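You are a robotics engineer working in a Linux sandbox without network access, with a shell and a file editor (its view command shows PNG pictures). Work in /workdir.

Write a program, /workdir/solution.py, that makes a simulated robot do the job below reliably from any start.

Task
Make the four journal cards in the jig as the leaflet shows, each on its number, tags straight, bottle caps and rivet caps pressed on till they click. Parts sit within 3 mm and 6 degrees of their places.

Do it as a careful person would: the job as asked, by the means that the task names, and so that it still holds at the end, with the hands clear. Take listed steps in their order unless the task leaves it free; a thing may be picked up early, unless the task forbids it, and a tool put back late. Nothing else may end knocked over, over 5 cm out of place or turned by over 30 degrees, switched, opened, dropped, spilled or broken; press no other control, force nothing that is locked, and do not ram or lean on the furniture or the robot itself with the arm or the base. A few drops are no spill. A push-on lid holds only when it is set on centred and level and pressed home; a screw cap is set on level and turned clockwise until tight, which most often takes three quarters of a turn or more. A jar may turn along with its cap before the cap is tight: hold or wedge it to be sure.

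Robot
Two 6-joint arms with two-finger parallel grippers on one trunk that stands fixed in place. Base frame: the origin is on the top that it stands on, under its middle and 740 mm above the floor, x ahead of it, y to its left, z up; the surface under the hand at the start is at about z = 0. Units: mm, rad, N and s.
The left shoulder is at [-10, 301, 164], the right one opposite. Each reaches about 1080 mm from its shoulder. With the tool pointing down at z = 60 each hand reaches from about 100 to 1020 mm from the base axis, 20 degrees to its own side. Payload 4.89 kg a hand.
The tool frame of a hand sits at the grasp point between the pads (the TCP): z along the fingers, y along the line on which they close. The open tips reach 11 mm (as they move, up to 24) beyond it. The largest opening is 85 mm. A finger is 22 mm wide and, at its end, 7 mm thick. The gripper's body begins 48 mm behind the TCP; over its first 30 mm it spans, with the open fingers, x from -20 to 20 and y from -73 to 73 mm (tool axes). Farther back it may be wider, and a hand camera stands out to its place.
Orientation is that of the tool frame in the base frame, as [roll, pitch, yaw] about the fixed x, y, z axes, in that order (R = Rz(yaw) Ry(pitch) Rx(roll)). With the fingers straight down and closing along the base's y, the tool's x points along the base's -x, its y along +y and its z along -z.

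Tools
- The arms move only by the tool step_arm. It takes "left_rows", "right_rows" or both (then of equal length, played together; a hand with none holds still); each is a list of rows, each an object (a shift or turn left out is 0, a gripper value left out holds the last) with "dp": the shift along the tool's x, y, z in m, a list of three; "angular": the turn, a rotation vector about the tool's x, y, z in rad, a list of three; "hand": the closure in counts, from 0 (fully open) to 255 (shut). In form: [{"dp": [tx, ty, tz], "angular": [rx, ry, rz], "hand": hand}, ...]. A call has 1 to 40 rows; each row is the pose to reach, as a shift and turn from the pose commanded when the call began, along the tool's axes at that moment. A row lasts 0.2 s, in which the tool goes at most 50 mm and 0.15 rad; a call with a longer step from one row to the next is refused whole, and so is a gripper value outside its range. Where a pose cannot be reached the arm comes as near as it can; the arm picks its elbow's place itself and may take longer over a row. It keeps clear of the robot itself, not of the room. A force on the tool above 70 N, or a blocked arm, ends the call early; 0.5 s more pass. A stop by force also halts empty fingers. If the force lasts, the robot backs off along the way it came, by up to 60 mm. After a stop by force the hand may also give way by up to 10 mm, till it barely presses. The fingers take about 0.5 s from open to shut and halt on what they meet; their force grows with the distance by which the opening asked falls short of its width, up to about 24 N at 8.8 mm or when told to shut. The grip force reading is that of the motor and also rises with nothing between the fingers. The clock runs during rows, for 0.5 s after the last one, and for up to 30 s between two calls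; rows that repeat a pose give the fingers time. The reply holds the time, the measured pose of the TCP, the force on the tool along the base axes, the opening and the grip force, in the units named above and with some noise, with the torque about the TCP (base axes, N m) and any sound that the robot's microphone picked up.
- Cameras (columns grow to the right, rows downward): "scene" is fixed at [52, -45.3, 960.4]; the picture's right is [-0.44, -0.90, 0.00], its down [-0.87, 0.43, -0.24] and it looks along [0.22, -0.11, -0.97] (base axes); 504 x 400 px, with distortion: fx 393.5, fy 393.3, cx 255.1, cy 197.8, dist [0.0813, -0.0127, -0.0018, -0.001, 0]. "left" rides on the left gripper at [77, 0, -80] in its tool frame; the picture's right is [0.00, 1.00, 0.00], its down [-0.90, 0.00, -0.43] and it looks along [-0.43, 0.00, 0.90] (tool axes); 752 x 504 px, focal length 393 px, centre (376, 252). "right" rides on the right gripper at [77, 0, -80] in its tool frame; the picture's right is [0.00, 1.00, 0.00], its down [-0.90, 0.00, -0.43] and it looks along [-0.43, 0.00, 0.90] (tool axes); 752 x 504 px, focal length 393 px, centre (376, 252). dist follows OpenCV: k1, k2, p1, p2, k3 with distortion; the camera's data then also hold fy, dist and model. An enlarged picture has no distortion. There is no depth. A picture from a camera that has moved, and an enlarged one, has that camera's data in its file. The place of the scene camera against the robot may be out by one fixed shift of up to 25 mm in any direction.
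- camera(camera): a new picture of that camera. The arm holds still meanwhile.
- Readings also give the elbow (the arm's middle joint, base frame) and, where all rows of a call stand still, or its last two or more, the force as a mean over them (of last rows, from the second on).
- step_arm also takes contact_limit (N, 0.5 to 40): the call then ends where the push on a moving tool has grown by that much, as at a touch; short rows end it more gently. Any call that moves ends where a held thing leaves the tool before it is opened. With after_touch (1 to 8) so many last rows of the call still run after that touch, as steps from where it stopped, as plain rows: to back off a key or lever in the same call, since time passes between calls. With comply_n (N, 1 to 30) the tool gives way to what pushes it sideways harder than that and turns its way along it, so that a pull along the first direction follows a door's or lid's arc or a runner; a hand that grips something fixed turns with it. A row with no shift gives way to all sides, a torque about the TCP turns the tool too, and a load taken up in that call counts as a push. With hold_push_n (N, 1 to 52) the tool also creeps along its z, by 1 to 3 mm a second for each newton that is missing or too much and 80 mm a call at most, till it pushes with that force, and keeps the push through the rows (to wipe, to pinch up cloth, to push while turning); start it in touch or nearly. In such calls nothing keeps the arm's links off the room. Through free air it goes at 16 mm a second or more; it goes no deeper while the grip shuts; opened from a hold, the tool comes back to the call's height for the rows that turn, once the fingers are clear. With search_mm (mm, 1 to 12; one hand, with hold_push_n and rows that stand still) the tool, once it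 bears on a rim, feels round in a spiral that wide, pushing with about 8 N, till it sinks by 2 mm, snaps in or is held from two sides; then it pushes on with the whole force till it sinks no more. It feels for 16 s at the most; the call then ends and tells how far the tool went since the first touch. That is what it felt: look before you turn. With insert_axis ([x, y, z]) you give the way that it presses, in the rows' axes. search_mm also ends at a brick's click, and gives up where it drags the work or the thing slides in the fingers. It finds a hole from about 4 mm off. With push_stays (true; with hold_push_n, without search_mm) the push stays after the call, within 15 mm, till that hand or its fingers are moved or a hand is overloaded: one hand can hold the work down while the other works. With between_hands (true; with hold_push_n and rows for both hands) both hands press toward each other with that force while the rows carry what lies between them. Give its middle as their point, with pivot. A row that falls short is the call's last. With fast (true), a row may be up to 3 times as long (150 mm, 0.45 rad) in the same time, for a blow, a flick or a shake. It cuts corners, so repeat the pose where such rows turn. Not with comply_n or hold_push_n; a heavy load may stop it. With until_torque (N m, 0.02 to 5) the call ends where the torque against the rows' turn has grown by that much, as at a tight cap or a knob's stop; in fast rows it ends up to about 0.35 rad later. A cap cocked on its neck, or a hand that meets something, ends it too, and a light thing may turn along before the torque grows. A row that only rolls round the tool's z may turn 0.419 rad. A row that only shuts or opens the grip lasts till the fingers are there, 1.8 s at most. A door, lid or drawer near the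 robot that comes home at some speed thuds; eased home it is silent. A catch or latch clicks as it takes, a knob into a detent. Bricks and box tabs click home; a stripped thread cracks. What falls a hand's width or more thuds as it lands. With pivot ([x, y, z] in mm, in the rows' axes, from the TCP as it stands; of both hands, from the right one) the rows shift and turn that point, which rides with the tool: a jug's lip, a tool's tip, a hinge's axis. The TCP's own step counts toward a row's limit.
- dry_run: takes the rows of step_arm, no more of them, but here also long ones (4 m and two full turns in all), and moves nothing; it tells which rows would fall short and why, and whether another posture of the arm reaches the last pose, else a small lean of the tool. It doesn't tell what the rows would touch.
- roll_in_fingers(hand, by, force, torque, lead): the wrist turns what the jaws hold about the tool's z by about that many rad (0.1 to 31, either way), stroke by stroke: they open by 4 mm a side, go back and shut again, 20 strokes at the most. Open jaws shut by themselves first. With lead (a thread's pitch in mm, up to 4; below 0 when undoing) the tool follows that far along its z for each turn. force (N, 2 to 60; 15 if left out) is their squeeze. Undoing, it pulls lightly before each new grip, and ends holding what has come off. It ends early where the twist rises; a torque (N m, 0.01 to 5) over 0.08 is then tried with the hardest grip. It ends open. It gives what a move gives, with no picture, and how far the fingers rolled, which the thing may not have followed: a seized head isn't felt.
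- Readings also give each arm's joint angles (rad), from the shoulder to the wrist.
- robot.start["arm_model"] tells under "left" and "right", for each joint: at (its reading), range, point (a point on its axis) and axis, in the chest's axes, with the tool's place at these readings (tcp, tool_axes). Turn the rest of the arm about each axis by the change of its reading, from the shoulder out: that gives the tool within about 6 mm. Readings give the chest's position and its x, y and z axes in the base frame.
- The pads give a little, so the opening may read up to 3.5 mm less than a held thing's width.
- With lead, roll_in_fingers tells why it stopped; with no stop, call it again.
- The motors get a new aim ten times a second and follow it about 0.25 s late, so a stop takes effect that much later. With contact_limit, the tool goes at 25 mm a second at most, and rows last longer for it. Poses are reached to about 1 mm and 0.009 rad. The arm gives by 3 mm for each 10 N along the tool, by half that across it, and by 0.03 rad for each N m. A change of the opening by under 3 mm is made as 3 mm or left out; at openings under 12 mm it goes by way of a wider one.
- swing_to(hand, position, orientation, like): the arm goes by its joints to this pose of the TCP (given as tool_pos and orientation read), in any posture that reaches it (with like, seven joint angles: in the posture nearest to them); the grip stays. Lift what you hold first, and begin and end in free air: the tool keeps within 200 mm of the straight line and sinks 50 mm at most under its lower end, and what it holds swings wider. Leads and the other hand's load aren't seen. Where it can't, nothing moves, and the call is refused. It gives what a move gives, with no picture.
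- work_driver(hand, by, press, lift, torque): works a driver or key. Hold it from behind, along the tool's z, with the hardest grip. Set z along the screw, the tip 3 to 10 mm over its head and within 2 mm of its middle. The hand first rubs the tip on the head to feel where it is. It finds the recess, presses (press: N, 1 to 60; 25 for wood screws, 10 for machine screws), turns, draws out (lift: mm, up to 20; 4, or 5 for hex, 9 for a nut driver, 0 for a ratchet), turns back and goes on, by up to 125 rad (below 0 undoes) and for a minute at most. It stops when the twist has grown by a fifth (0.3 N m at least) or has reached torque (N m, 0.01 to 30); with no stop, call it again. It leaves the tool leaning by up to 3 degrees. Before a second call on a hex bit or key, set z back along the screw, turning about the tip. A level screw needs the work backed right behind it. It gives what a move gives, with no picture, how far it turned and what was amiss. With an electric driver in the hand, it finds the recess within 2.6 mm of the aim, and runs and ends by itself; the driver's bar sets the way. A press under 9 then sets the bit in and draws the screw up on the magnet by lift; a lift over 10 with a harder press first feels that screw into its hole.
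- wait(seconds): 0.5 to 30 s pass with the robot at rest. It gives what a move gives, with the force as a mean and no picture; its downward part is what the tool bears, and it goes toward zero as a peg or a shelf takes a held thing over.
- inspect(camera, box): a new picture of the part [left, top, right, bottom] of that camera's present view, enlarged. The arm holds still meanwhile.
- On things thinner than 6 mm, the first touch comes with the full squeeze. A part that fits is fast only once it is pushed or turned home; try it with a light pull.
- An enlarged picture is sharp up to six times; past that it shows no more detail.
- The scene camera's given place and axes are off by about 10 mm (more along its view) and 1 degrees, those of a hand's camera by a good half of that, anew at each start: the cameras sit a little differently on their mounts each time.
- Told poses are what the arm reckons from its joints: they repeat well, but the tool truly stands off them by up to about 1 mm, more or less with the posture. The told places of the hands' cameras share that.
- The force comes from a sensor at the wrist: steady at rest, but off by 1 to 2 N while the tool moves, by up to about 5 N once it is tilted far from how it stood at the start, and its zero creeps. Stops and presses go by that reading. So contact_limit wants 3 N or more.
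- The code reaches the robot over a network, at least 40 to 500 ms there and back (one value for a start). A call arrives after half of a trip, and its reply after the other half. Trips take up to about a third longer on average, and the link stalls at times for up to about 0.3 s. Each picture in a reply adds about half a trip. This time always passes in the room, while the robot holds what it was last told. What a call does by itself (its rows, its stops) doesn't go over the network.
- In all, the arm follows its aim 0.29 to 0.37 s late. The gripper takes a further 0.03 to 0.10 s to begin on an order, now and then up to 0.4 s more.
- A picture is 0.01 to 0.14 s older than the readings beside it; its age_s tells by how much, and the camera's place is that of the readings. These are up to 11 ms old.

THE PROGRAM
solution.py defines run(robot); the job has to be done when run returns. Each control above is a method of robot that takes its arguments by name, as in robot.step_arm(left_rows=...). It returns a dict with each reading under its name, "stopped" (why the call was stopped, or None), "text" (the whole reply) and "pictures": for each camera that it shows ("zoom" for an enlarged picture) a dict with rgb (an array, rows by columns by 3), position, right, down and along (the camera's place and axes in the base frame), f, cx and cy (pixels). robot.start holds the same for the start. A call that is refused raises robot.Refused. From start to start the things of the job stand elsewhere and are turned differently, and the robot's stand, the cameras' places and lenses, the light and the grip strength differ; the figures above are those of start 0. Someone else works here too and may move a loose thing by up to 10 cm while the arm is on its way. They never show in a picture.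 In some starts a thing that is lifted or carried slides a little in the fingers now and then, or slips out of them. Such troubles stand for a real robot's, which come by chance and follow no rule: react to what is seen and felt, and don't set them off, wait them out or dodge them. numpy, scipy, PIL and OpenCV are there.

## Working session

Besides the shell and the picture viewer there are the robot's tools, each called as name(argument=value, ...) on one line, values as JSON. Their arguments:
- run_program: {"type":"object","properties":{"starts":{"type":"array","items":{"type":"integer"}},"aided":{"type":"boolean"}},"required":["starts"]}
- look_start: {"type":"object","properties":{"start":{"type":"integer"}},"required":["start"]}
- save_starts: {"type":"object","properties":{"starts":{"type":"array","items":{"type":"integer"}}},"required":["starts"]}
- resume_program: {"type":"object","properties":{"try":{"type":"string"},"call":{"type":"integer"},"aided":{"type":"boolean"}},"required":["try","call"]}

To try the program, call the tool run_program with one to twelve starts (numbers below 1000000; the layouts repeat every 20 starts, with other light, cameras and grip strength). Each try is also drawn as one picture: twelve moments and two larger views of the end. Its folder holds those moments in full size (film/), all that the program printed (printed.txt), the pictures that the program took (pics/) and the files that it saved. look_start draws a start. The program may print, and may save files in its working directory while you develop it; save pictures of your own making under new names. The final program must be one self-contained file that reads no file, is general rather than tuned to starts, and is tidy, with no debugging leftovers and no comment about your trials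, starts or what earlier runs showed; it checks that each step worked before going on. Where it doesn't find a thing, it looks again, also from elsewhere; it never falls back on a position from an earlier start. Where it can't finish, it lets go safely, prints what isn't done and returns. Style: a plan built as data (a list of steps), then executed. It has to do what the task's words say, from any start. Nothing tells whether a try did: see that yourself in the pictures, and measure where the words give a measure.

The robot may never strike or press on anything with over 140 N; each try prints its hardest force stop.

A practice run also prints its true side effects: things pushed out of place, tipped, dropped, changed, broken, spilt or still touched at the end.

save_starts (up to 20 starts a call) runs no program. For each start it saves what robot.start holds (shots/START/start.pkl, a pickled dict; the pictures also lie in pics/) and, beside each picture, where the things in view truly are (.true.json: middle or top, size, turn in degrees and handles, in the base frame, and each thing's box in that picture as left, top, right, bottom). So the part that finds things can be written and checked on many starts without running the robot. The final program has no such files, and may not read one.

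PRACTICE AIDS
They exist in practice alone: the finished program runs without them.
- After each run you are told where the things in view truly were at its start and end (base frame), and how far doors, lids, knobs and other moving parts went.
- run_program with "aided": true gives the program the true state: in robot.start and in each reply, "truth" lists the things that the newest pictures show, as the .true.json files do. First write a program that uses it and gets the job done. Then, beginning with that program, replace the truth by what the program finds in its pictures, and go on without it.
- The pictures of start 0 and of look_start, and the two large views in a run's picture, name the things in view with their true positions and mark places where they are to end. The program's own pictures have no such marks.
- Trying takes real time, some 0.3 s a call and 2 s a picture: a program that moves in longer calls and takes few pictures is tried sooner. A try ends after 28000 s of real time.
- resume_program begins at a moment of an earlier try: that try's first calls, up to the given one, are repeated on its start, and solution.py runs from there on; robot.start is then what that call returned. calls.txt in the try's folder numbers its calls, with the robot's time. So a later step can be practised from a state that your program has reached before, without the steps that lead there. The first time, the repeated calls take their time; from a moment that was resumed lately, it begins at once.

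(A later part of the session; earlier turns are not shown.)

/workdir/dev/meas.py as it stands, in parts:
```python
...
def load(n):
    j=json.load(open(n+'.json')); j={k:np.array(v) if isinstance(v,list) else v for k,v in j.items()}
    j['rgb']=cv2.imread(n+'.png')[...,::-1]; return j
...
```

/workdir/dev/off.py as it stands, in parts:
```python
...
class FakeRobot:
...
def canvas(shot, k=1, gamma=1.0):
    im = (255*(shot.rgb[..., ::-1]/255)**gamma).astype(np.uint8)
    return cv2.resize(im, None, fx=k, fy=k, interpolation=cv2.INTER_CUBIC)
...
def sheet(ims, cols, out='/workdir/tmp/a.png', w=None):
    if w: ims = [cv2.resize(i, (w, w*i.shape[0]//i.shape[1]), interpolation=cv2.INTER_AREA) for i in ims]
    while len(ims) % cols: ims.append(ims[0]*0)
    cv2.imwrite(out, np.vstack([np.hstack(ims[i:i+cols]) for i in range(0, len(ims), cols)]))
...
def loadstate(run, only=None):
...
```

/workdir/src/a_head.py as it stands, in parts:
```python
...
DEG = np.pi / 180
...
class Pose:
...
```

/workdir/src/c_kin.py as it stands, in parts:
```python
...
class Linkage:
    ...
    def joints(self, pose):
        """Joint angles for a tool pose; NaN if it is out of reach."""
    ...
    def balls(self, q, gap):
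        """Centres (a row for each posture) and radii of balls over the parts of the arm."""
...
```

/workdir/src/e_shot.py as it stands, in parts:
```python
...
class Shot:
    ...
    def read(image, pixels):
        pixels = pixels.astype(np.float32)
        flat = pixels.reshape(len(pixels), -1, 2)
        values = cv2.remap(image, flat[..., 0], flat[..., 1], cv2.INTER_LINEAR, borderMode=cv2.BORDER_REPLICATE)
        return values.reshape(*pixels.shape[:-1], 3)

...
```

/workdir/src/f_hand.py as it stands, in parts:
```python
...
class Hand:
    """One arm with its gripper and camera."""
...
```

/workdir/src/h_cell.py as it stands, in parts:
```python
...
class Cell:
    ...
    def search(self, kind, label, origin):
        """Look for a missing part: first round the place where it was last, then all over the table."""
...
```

```bash
cd /workdir; cat > dev/t_dry.py <<'E'
exec(open('/workdir/dev/off.py').read())
import re, collections
rows = []
cnt = collections.Counter()
for k in (8, 10):
    hand = Hand(FakeRobot(k), 'right')
    for ang, z, lean, heading, poses, t in pickle.load(open(f'/workdir/runs/018_start{k}/dry.pkl', 'rb')):
        m = re.search(r'\(row (\d+): ([^;]*);', t)
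        cnt[m.group(2) if m else t[:60]] += 1
        if not m: continue
        n = int(m.group(1)) - 1
        if n < 6: cnt['early'] += 1; continue
        P = Pose(*poses[n-1]); q = hand.arm.joints(P); P2 = Pose(*poses[n]); q2 = hand.arm.joints(P2)
        if not np.isfinite(q2).all(): cnt['nan'] += 1; continue
        b = hand.arm.balls(q, 85)
        d = {}
        for one in ('wrist', 'body', 'fingers'):
            for two in ('column', 'arm'):
                if (one, two) == ('wrist', 'arm'): c2, r2 = b[two][0][0][:7], b[two][1][:7]
                else: c2, r2 = b[two][0][0], b[two][1]
                d[one[0]+two[0]] = (cdist(b[one][0][0], c2) - b[one][1][:, None] - r2).min()
        d['fc2'] = (cdist(b['arm'][0][0][-8:], b['column'][0][0]) - 42 - b['column'][1]).min()
        rows.append((m.group(2)[-12:], round(ang/DEG), z, lean, round(heading), np.hypot(*(P.p-hand.arm.base)[:2]), q, d))
print(cnt)
rows.sort(key=lambda r: (r[0], r[6][2]))
for r in rows[::5]: print(*r[:5], round(r[5]), r[6], {k: round(v) for k, v in r[7].items()})
pickle.dump(rows, open('/workdir/tmp/dry.pkl', 'wb'))
print(hand.arm.limits)
E
python dev/t_dry.py
```

```text
Counter({"the arm would meet the robot's body": 395, 'joint 6 at its end (1 is at the shoulder)': 83, 'early': 62, 'every row is in reach': 26, 'nan': 22, "the arm can't take that pose from this posture": 16})
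he shoulder) -57 250 32 71 200 [-1.81 -0.52  2.15  1.08  1.52 -3.06] {'wc': 199, 'wa': 199, 'bc': 114, 'ba': 112, 'fc': 82, 'fa': 116, 'fc2': 197}
he shoulder) 29 250 -5 152 170 [-0.39 -1.12  2.34  1.31  1.58 -3.03] {'wc': 153, 'wa': 169, 'bc': 79, 'ba': 108, 'fc': 55, 'fa': 138, 'fc2': 163}
he shoulder) -2 150 12 130 200 [-0.8  -0.75  2.49  1.54  1.55 -3.06] {'wc': 118, 'wa': 125, 'bc': 66, 'ba': 110, 'fc': 67, 'fa': 164, 'fc2': 134}
he shoulder) 18 82 0 167 290 [-0.17 -0.38  2.59  2.21  1.57 -3.08] {'wc': 87, 'wa': 87, 'bc': 136, 'ba': 109, 'fc': 186, 'fa': 203, 'fc2': 112}
he shoulder) -12 28 22 116 190 [-1.04 -0.39  2.71  1.94  1.54 -3.07] {'wc': 51, 'wa': 51, 'bc': 48, 'ba': 111, 'fc': 74, 'fa': 206, 'fc2': 72}
robot's body -4 250 -12 272 180 [-1.11 -0.94  2.28  1.15  1.48  0.43] {'wc': 161, 'wa': 170, 'bc': 67, 'ba': 100, 'fc': 36, 'fa': 89, 'fc2': 176}
robot's body -48 250 -12 208 180 [-1.99 -1.02  2.29  1.1   1.44  0.66] {'wc': 151, 'wa': 161, 'bc': 54, 'ba': 75, 'fc': 20, 'fa': 65, 'fc2': 174}
robot's body 36 250 22 89 220 [-0.62 -0.99  2.3   1.09  1.26 -2.21] {'wc': 147, 'wa': 158, 'bc': 46, 'ba': 60, 'fc': 23, 'fa': 65, 'fc2': 171}
robot's body -49 250 -5 198 170 [-1.94 -1.08  2.31  1.17  1.5   0.88] {'wc': 151, 'wa': 163, 'bc': 54, 'ba': 76, 'fc': 20, 'fa': 73, 'fc2': 170}
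robot's body 6 250 0 94 190 [-0.68 -0.96  2.31  1.35  1.57 -2.33] {'wc': 170, 'wa': 176, 'bc': 76, 'ba': 109, 'fc': 58, 'fa': 123, 'fc2': 169}
robot's body -40 250 0 1 160 [-1.69 -1.11  2.32  1.21  1.57 -1.71] {'wc': 151, 'wa': 165, 'bc': 49, 'ba': 70, 'fc': 20, 'fa': 75, 'fc2': 168}
robot's body 47 250 0 242 160 [-0.18 -1.11  2.32  1.21  1.57  1.87] {'wc': 151, 'wa': 165, 'bc': 50, 'ba': 72, 'fc': 20, 'fa': 76, 'fc2': 168}
robot's body 23 250 -5 73 140 [-0.54 -1.14  2.33  1.21  1.66 -1.82] {'wc': 148, 'wa': 163, 'bc': 52, 'ba': 72, 'fc': 21, 'fa': 76, 'fc2': 167}
robot's body -13 250 -12 77 200 [-0.68 -0.9   2.34  1.54  1.76 -2.04] {'wc': 172, 'wa': 166, 'bc': 92, 'ba': 95, 'fc': 86, 'fa': 162, 'fc2': 163}
robot's body -38 250 32 229 150 [-0.7  -0.92  2.4   1.47  2.13  1.59] {'wc': 155, 'wa': 152, 'bc': 71, 'ba': 67, 'fc': 59, 'fa': 144, 'fc2': 152}
robot's body 19 150 -32 300 220 [-0.66 -0.54  2.43  1.37  1.37  0.34] {'wc': 125, 'wa': 145, 'bc': 40, 'ba': 84, 'fc': 27, 'fa': 120, 'fc2': 146}
robot's body -47 250 32 249 220 [-0.93 -0.91  2.48  1.89  2.04  0.94] {'wc': 124, 'wa': 124, 'bc': 109, 'ba': 74, 'fc': 124, 'fa': 145, 'fc2': 136}
robot's body 0 150 -12 316 170 [-0.86 -0.88  2.52  1.43  1.59 -0.09] {'wc': 92, 'wa': 117, 'bc': 23, 'ba': 57, 'fc': 37, 'fa': 136, 'fc2': 128}
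robot's body -3 150 -12 20 180 [-0.6  -0.79  2.53  1.61  1.74 -0.93] {'wc': 114, 'wa': 114, 'bc': 30, 'ba': 74, 'fc': 44, 'fa': 138, 'fc2': 127}
robot's body 4 150 5 103 200 [-0.75 -0.91  2.55  1.56  1.52 -2.55] {'wc': 98, 'wa': 107, 'bc': 29, 'ba': 112, 'fc': 40, 'fa': 138, 'fc2': 122}
robot's body -25 150 -5 254 190 [-1.3  -0.97  2.56  1.51  1.53  0.54] {'wc': 88, 'wa': 105, 'bc': 18, 'ba': 72, 'fc': 29, 'fa': 129, 'fc2': 120}
robot's body -17 150 0 40 210 [-0.99 -0.88  2.56  1.68  1.57 -1.69] {'wc': 102, 'wa': 102, 'bc': 22, 'ba': 108, 'fc': 43, 'fa': 140, 'fc2': 119}
robot's body -21 150 0 187 210 [-1.05 -0.88  2.56  1.68  1.57  1.97] {'wc': 102, 'wa': 102, 'bc': 28, 'ba': 109, 'fc': 45, 'fa': 142, 'fc2': 119}
robot's body 78 82 -32 31 170 [ 0.5  -0.43  2.57  1.58  1.59 -0.03] {'wc': 92, 'wa': 101, 'bc': 15, 'ba': 68, 'fc': 56, 'fa': 164, 'fc2': 118}
robot's body -27 82 -32 269 190 [-1.42 -0.44  2.57  1.58  1.48  0.14] {'wc': 91, 'wa': 99, 'bc': 15, 'ba': 68, 'fc': 58, 'fa': 158, 'fc2': 117}
robot's body -33 150 0 61 180 [-1.42 -1.06  2.58  1.52  1.57 -2.48] {'wc': 79, 'wa': 98, 'bc': 6, 'ba': 103, 'fc': 21, 'fa': 124, 'fc2': 115}
robot's body 27 150 32 75 280 [-0.66 -0.82  2.58  1.53  1.06 -2.03] {'wc': 90, 'wa': 96, 'bc': 21, 'ba': 93, 'fc': 45, 'fa': 128, 'fc2': 114}
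robot's body -35 150 5 317 200 [-1.44 -1.07  2.6   1.6   1.51 -0.69] {'wc': 81, 'wa': 90, 'bc': 15, 'ba': 82, 'fc': 37, 'fa': 137, 'fc2': 110}
robot's body 31 150 12 54 240 [-0.32 -0.97  2.6   1.7   1.37 -1.25] {'wc': 88, 'wa': 88, 'bc': 31, 'ba': 111, 'fc': 48, 'fa': 144, 'fc2': 110}
robot's body -75 45 -32 230 190 [-2.19 -0.29  2.61  1.77  1.53  0.07] {'wc': 84, 'wa': 84, 'bc': 19, 'ba': 86, 'fc': 74, 'fa': 193, 'fc2': 108}
robot's body -53 82 -22 289 160 [-1.62 -0.59  2.62  1.68  1.71 -0.35] {'wc': 82, 'wa': 82, 'bc': 10, 'ba': 79, 'fc': 55, 'fa': 160, 'fc2': 105}
robot's body -6 45 -32 288 200 [-1.05 -0.31  2.63  1.77  1.46  0.18] {'wc': 79, 'wa': 79, 'bc': 15, 'ba': 84, 'fc': 79, 'fa': 185, 'fc2': 104}
robot's body -73 82 -12 242 210 [-1.98 -0.6   2.63  1.83  1.55  0.08] {'wc': 76, 'wa': 76, 'bc': 17, 'ba': 89, 'fc': 96, 'fa': 200, 'fc2': 101}
robot's body -63 150 12 234 200 [-1.67 -1.03  2.64  1.78  1.68  0.53] {'wc': 76, 'wa': 76, 'bc': 16, 'ba': 91, 'fc': 65, 'fa': 177, 'fc2': 100}
robot's body 19 150 -12 145 190 [-0.36 -1.17  2.65  1.68  1.62 -2.9 ] {'wc': 72, 'wa': 74, 'bc': 28, 'ba': 105, 'fc': 55, 'fa': 169, 'fc2': 97}
robot's body 2 28 -32 327 160 [-0.75 -0.26  2.66  1.85  1.66 -0.14] {'wc': 68, 'wa': 68, 'bc': 12, 'ba': 88, 'fc': 54, 'fa': 196, 'fc2': 91}
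robot's body -56 45 32 43 200 [-2.05 -0.41  2.68  1.74  1.4  -2.85] {'wc': 62, 'wa': 62, 'bc': 29, 'ba': 114, 'fc': 60, 'fa': 170, 'fc2': 83}
robot's body 30 82 22 93 260 [-0.44 -0.65  2.69  1.85  1.23 -2.09] {'wc': 58, 'wa': 58, 'bc': 28, 'ba': 121, 'fc': 62, 'fa': 165, 'fc2': 79}
robot's body 13 45 -32 280 220 [-0.88 -0.43  2.7   1.77  1.31  0.44] {'wc': 57, 'wa': 57, 'bc': 14, 'ba': 84, 'fc': 58, 'fa': 168, 'fc2': 76}
robot's body -55 28 -22 238 210 [-1.82 -0.37  2.71  1.97  1.46  0.28] {'wc': 52, 'wa': 52, 'bc': 15, 'ba': 96, 'fc': 89, 'fa': 205, 'fc2': 73}
robot's body 83 82 -5 337 220 [ 0.68 -0.78  2.71  1.9   1.49  1.09] {'wc': 51, 'wa': 51, 'bc': 27, 'ba': 114, 'fc': 59, 'fa': 168, 'fc2': 71}
robot's body -26 45 22 82 190 [-1.44 -0.56  2.72  1.79  1.47 -2.89] {'wc': 49, 'wa': 49, 'bc': 22, 'ba': 113, 'fc': 68, 'fa': 179, 'fc2': 68}
robot's body -35 82 0 348 210 [-1.31 -0.81  2.73  1.92  1.57 -1.1 ] {'wc': 46, 'wa': 47, 'bc': 28, 'ba': 93, 'fc': 61, 'fa': 171, 'fc2': 66}
robot's body -75 82 0 325 210 [-2.   -0.81  2.73  1.92  1.57 -1.39] {'wc': 46, 'wa': 47, 'bc': 20, 'ba': 99, 'fc': 58, 'fa': 168, 'fc2': 66}
robot's body -9 82 -5 55 200 [-0.76 -0.8   2.73  1.94  1.66 -1.71] {'wc': 44, 'wa': 45, 'bc': 25, 'ba': 103, 'fc': 63, 'fa': 172, 'fc2': 64}
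robot's body 59 82 -12 287 240 [ 0.16 -0.81  2.73  1.9   1.36  1.44] {'wc': 43, 'wa': 45, 'bc': 17, 'ba': 116, 'fc': 57, 'fa': 165, 'fc2': 63}
robot's body -21 82 0 256 200 [-1.1  -0.88  2.74  1.86  1.57  0.72] {'wc': 43, 'wa': 44, 'bc': 8, 'ba': 95, 'fc': 61, 'fa': 172, 'fc2': 61}
robot's body -74 82 -22 343 150 [-1.61 -0.77  2.74  1.87  1.94 -1.3 ] {'wc': 41, 'wa': 43, 'bc': 12, 'ba': 57, 'fc': 32, 'fa': 167, 'fc2': 60}
robot's body 33 82 5 30 220 [-0.16 -0.87  2.76  1.95  1.52 -0.69] {'wc': 34, 'wa': 37, 'bc': 9, 'ba': 99, 'fc': 77, 'fa': 185, 'fc2': 54}
robot's body -7 28 -5 224 270 [-0.74 -0.32  2.76  2.44  1.48  1.64] {'wc': 29, 'wa': 34, 'bc': 89, 'ba': 115, 'fc': 137, 'fa': 220, 'fc2': 53}
robot's body 9 28 -32 209 400 [-0.49  0.16  2.76  3.26  1.11  2.23] {'wc': 29, 'wa': 39, 'bc': 177, 'ba': 138, 'fc': 248, 'fa': 267, 'fc2': 52}
robot's body -25 45 0 83 240 [-1.02 -0.5   2.76  2.27  1.57 -2.48] {'wc': 29, 'wa': 34, 'bc': 82, 'ba': 109, 'fc': 116, 'fa': 200, 'fc2': 52}
robot's body 27 45 0 305 240 [-0.12 -0.5   2.76  2.27  1.57  0.84] {'wc': 29, 'wa': 34, 'bc': 63, 'ba': 109, 'fc': 115, 'fa': 199, 'fc2': 52}
robot's body -44 45 0 36 240 [-1.37 -0.5   2.76  2.27  1.57 -1.99] {'wc': 29, 'wa': 34, 'bc': 70, 'ba': 109, 'fc': 112, 'fa': 202, 'fc2': 52}
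robot's body -52 45 0 228 240 [-1.51 -0.5   2.76  2.27  1.57  0.8 ] {'wc': 29, 'wa': 34, 'bc': 60, 'ba': 109, 'fc': 115, 'fa': 199, 'fc2': 52}
robot's body 85 45 5 32 260 [ 0.97 -0.41  2.76  2.43  1.61  0.42] {'wc': 28, 'wa': 33, 'bc': 59, 'ba': 106, 'fc': 142, 'fa': 196, 'fc2': 52}
robot's body 7 45 12 74 250 [-0.68 -0.53  2.76  2.14  1.38 -1.99] {'wc': 30, 'wa': 34, 'bc': 49, 'ba': 122, 'fc': 92, 'fa': 199, 'fc2': 51}
robot's body 59 82 22 309 160 [ 0.75 -0.78  2.76  1.96  1.95  1.64] {'wc': 32, 'wa': 35, 'bc': 14, 'ba': 81, 'fc': 39, 'fa': 166, 'fc2': 51}
robot's body -69 45 5 48 220 [-1.9  -0.58  2.76  2.1   1.54 -2.74] {'wc': 30, 'wa': 34, 'bc': 56, 'ba': 111, 'fc': 99, 'fa': 204, 'fc2': 51}
robot's body 50 82 12 46 270 [ 0.23 -0.67  2.76  2.27  1.46 -0.56] {'wc': 28, 'wa': 33, 'bc': 44, 'ba': 107, 'fc': 132, 'fa': 228, 'fc2': 51}
robot's body -17 45 22 54 240 [-1.31 -0.59  2.77  1.93  1.28 -2.29] {'wc': 31, 'wa': 35, 'bc': 26, 'ba': 128, 'fc': 67, 'fa': 176, 'fc2': 50}
robot's body 45 82 -12 135 200 [ 0.32 -0.8   2.77  2.06  1.76 -2.04] {'wc': 30, 'wa': 33, 'bc': 36, 'ba': 95, 'fc': 75, 'fa': 180, 'fc2': 50}
robot's body 16 28 -5 195 280 [-0.26 -0.28  2.77  2.56  1.53  2.62] {'wc': 26, 'wa': 32, 'bc': 114, 'ba': 112, 'fc': 173, 'fa': 220, 'fc2': 50}
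robot's body 72 28 22 112 330 [ 0.51 -0.17  2.77  2.65  1.19 -1.44] {'wc': 25, 'wa': 32, 'bc': 118, 'ba': 133, 'fc': 169, 'fa': 249, 'fc2': 50}
robot's body 29 82 32 293 180 [ 0.47 -0.57  2.77  2.16  2.13  1.65] {'wc': 28, 'wa': 32, 'bc': 36, 'ba': 67, 'fc': 57, 'fa': 145, 'fc2': 49}
robot's body -25 28 32 263 290 [-0.48  0.08  2.77  3.06  2.09  1.16] {'wc': 25, 'wa': 34, 'bc': 134, 'ba': 70, 'fc': 163, 'fa': 140, 'fc2': 49}
robot's body 69 45 -5 271 260 [ 0.57 -0.47  2.77  2.35  1.5   2.13] {'wc': 25, 'wa': 31, 'bc': 84, 'ba': 114, 'fc': 125, 'fa': 226, 'fc2': 48}
robot's body -56 45 12 279 300 [-1.45 -0.28  2.77  2.7   1.56 -0.03] {'wc': 23, 'wa': 31, 'bc': 83, 'ba': 109, 'fc': 197, 'fa': 205, 'fc2': 48}
robot's body 37 28 0 213 250 [ 0.09 -0.36  2.77  2.41  1.57  2.66] {'wc': 24, 'wa': 30, 'bc': 93, 'ba': 109, 'fc': 149, 'fa': 215, 'fc2': 48}
robot's body 75 28 0 261 250 [ 0.74 -0.36  2.77  2.41  1.57  2.46] {'wc': 24, 'wa': 30, 'bc': 97, 'ba': 109, 'fc': 142, 'fa': 220, 'fc2': 48}
robot's body -65 28 0 345 250 [-1.7  -0.36  2.77  2.41  1.57 -1.43] {'wc': 24, 'wa': 30, 'bc': 80, 'ba': 100, 'fc': 128, 'fa': 212, 'fc2': 48}
robot's body -8 28 32 27 370 [-0.92  0.01  2.77  2.89  1.02 -1.37] {'wc': 22, 'wa': 31, 'bc': 146, 'ba': 143, 'fc': 200, 'fa': 264, 'fc2': 47}
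robot's body -15 45 5 313 260 [-0.8  -0.44  2.77  2.42  1.57  0.03] {'wc': 23, 'wa': 30, 'bc': 50, 'ba': 109, 'fc': 155, 'fa': 204, 'fc2': 47}
robot's body 41 45 -12 148 260 [ 0.34 -0.36  2.77  2.55  1.73 -2.26] {'wc': 22, 'wa': 29, 'bc': 108, 'ba': 97, 'fc': 135, 'fa': 181, 'fc2': 47}
robot's body 71 45 -12 261 300 [ 0.65 -0.34  2.78  2.59  1.43  2.4 ] {'wc': 22, 'wa': 29, 'bc': 117, 'ba': 119, 'fc': 168, 'fa': 237, 'fc2': 47}
robot's body 82 28 22 156 250 [ 0.48 -0.44  2.78  2.09  1.27 -2.28] {'wc': 25, 'wa': 30, 'bc': 48, 'ba': 128, 'fc': 90, 'fa': 197, 'fc2': 46}
robot's body -61 28 32 334 370 [-1.84  0.01  2.78  2.9   1.02 -1.35] {'wc': 21, 'wa': 30, 'bc': 146, 'ba': 142, 'fc': 200, 'fa': 264, 'fc2': 46}
robot's body 56 45 5 357 250 [ 0.46 -0.46  2.78  2.4   1.61  0.51] {'wc': 22, 'wa': 29, 'bc': 53, 'ba': 106, 'fc': 129, 'fa': 195, 'fc2': 46}
robot's body 21 28 -22 107 240 [ 0.18 -0.19  2.78  2.63  1.95 -1.69] {'wc': 21, 'wa': 29, 'bc': 92, 'ba': 75, 'fc': 116, 'fa': 162, 'fc2': 45}
robot's body 34 45 -12 153 270 [ 0.21 -0.34  2.78  2.61  1.7  -2.48] {'wc': 21, 'wa': 28, 'bc': 116, 'ba': 100, 'fc': 147, 'fa': 185, 'fc2': 45}
robot's body 67 45 22 16 310 [ 0.9  -0.12  2.78  2.98  1.79  0.59] {'wc': 20, 'wa': 30, 'bc': 121, 'ba': 93, 'fc': 189, 'fa': 174, 'fc2': 44}
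robot's body -47 45 22 257 300 [-1.07 -0.14  2.79  2.94  1.82  0.69] {'wc': 18, 'wa': 28, 'bc': 120, 'ba': 91, 'fc': 177, 'fa': 170, 'fc2': 43}
[[-2.97  2.97]
 [-1.66  1.95]
 [ 0.03  2.86]
 [-1.15  4.76]
 [-2.97  2.97]
 [-3.05  3.05]]
```

```bash
cd /workdir; python - <<'E'
exec(open('/workdir/dev/off.py').read())
ids=[118,119,120,121,74,75,76,77,65]
st,hands,shots=loadstate('016_start0', ids)
sheet([canvas(shots[i],1,0.8) for i in ids],3,w=520)
E
```

```text
(no output)
```

View /workdir/tmp/a.png

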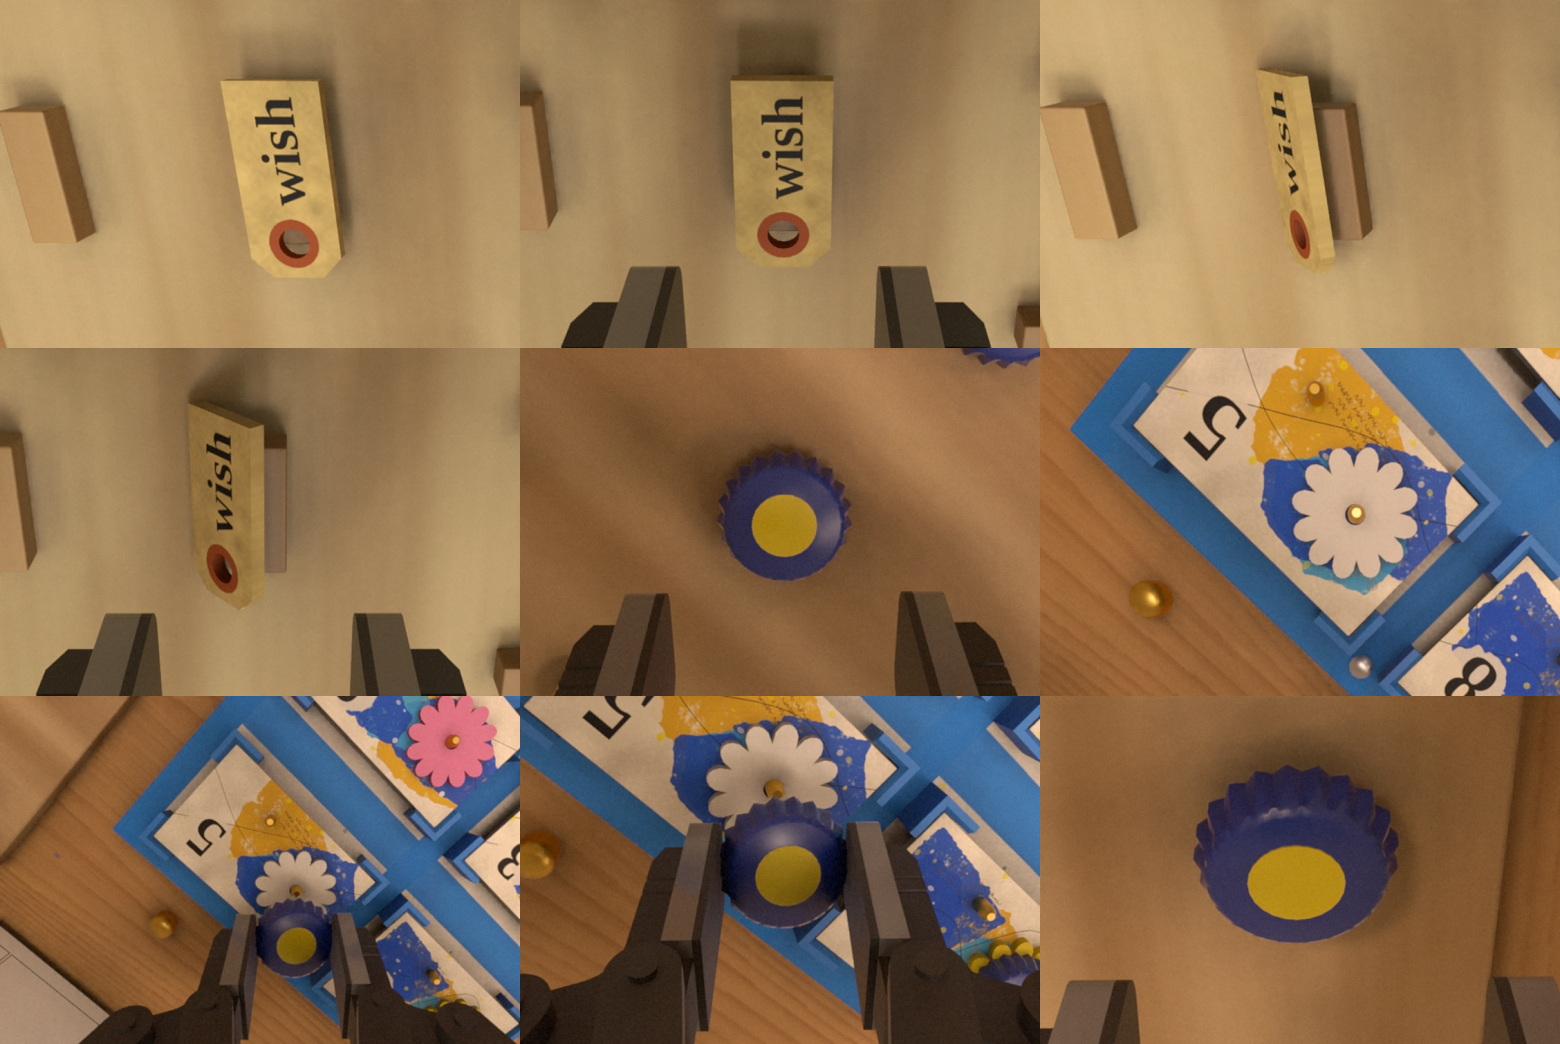

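```bash
cd /workdir; python - <<'E'
import json
d=json.load(open('shots/0/pics/000_scene.true.json'))
print(type(d), len(d)); 
for x in (d if isinstance(d,list) else d['things'])[:40]: print(str(x)[:260])
E
ls shots/0/pics; ls runs/016_start0/pics | head -5; du -sh runs; df -h /workdir | tail -1
```

```text
<class 'dict'> 2
{'name': 'number eight card', 'centre': [284.0, 146.0, 23.0], 'size': [88.0, 56.0, 11.0], 'yaw': -83.0, 'tilt': 0, 'foot_top_z': [17.0, 28.0], 'box': [107, 228, 153, 268]}
{'name': 'yellow daisy', 'centre': [316.0, -337.0, 19.0], 'size': [38.0, 38.0, 3.0], 'yaw': -90.0, 'tilt': 0, 'foot_top_z': [17.0, 20.0], 'box': [300, 147, 314, 161]}
{'name': 'wish tag', 'centre': [353.0, 143.0, 19.0], 'size': [38.0, 18.0, 3.0], 'yaw': -83.0, 'tilt': 0, 'foot_top_z': [17.0, 20.0], 'box': [112, 213, 130, 227]}
{'name': 'number five card', 'centre': [198.0, 136.0, 23.0], 'size': [88.0, 56.0, 11.0], 'yaw': -83.0, 'tilt': 0, 'foot_top_z': [17.0, 28.0], 'box': [124, 259, 171, 301]}
{'name': 'white daisy', 'centre': [452.0, -337.0, 19.0], 'size': [38.0, 38.0, 3.0], 'yaw': -90.0, 'tilt': 0, 'foot_top_z': [17.0, 20.0], 'box': [275, 102, 290, 116]}
{'name': 'wish tag', 'centre': [363.0, 54.0, 19.0], 'size': [38.0, 18.0, 3.0], 'yaw': -83.0, 'tilt': 0, 'foot_top_z': [17.0, 20.0], 'box': [147, 195, 163, 207]}
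{'name': 'number three card', 'centre': [297.0, 35.0, 23.0], 'size': [88.0, 56.0, 11.0], 'yaw': -83.0, 'tilt': 0, 'foot_top_z': [17.0, 28.0], 'box': [150, 203, 194, 242]}
{'name': 'orange daisy', 'centre': [248.0, -337.0, 19.0], 'size': [38.0, 38.0, 3.0], 'yaw': -90.0, 'tilt': 0, 'foot_top_z': [17.0, 20.0], 'box': [312, 170, 327, 185]}
{'name': 'wish tag', 'centre': [402.0, 149.0, 19.0], 'size': [38.0, 18.0, 3.0], 'yaw': -83.0, 'tilt': 0, 'foot_top_z': [17.0, 20.0], 'box': [102, 196, 120, 210]}
{'name': 'number nine card', 'centre': [211.0, 25.0, 23.0], 'size': [88.0, 56.0, 11.0], 'yaw': -83.0, 'tilt': 0, 'foot_top_z': [17.0, 28.0], 'box': [168, 233, 212, 273]}
{'name': 'pink daisy', 'centre': [384.0, -337.0, 19.0], 'size': [38.0, 38.0, 3.0], 'yaw': -90.0, 'tilt': 0, 'foot_top_z': [17.0, 20.0], 'box': [287, 124, 302, 139]}
{'name': 'wish tag', 'centre': [413.0, 60.0, 19.0], 'size': [38.0, 18.0, 3.0], 'yaw': -83.0, 'tilt': 0, 'foot_top_z': [17.0, 20.0], 'box': [137, 177, 154, 190]}
{'name': 'navy bottle cap', 'centre': [248.0, -403.0, 19.0], 'size': [29.0, 29.0, 8.0], 'yaw': -90.0, 'tilt': 0, 'foot_top_z': [15.0, 23.0], 'box': [336, 161, 348, 173]}
{'name': 'brass rivet cap', 'centre': [285.0, -440.0, 14.0], 'size': [13.0, 13.0, 10.0], 'yaw': -152.0, 'tilt': 0, 'foot_top_z': [9.0, 19.0], 'box': [345, 147, 351, 152]}
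{'name': 'navy bottle cap', 'centre': [316.0, -403.0, 19.0], 'size': [29.0, 29.0, 8.0], 'yaw': -90.0, 'tilt': 0, 'foot_top_z': [15.0, 23.0], 'box': [324, 139, 335, 150]}
{'name': 'brass rivet cap', 'centre': [290.0, -507.0, 5.0], 'size': [13.0, 13.0, 10.0], 'yaw': -166.0, 'tilt': 0, 'foot_top_z': [0.0, 10.0], 'box': [366, 136, 372, 142]}
000_left.json
000_left.png
000_left.true.json
000_right.json
000_right.png
000_right.true.json
000_scene.json
000_scene.png
000_scene.true.json
000_left.json
000_left.png
000_right.json
000_right.png
000_scene.json
648M	runs
/dev/vda        252G  2.3G   79G   3% /
```

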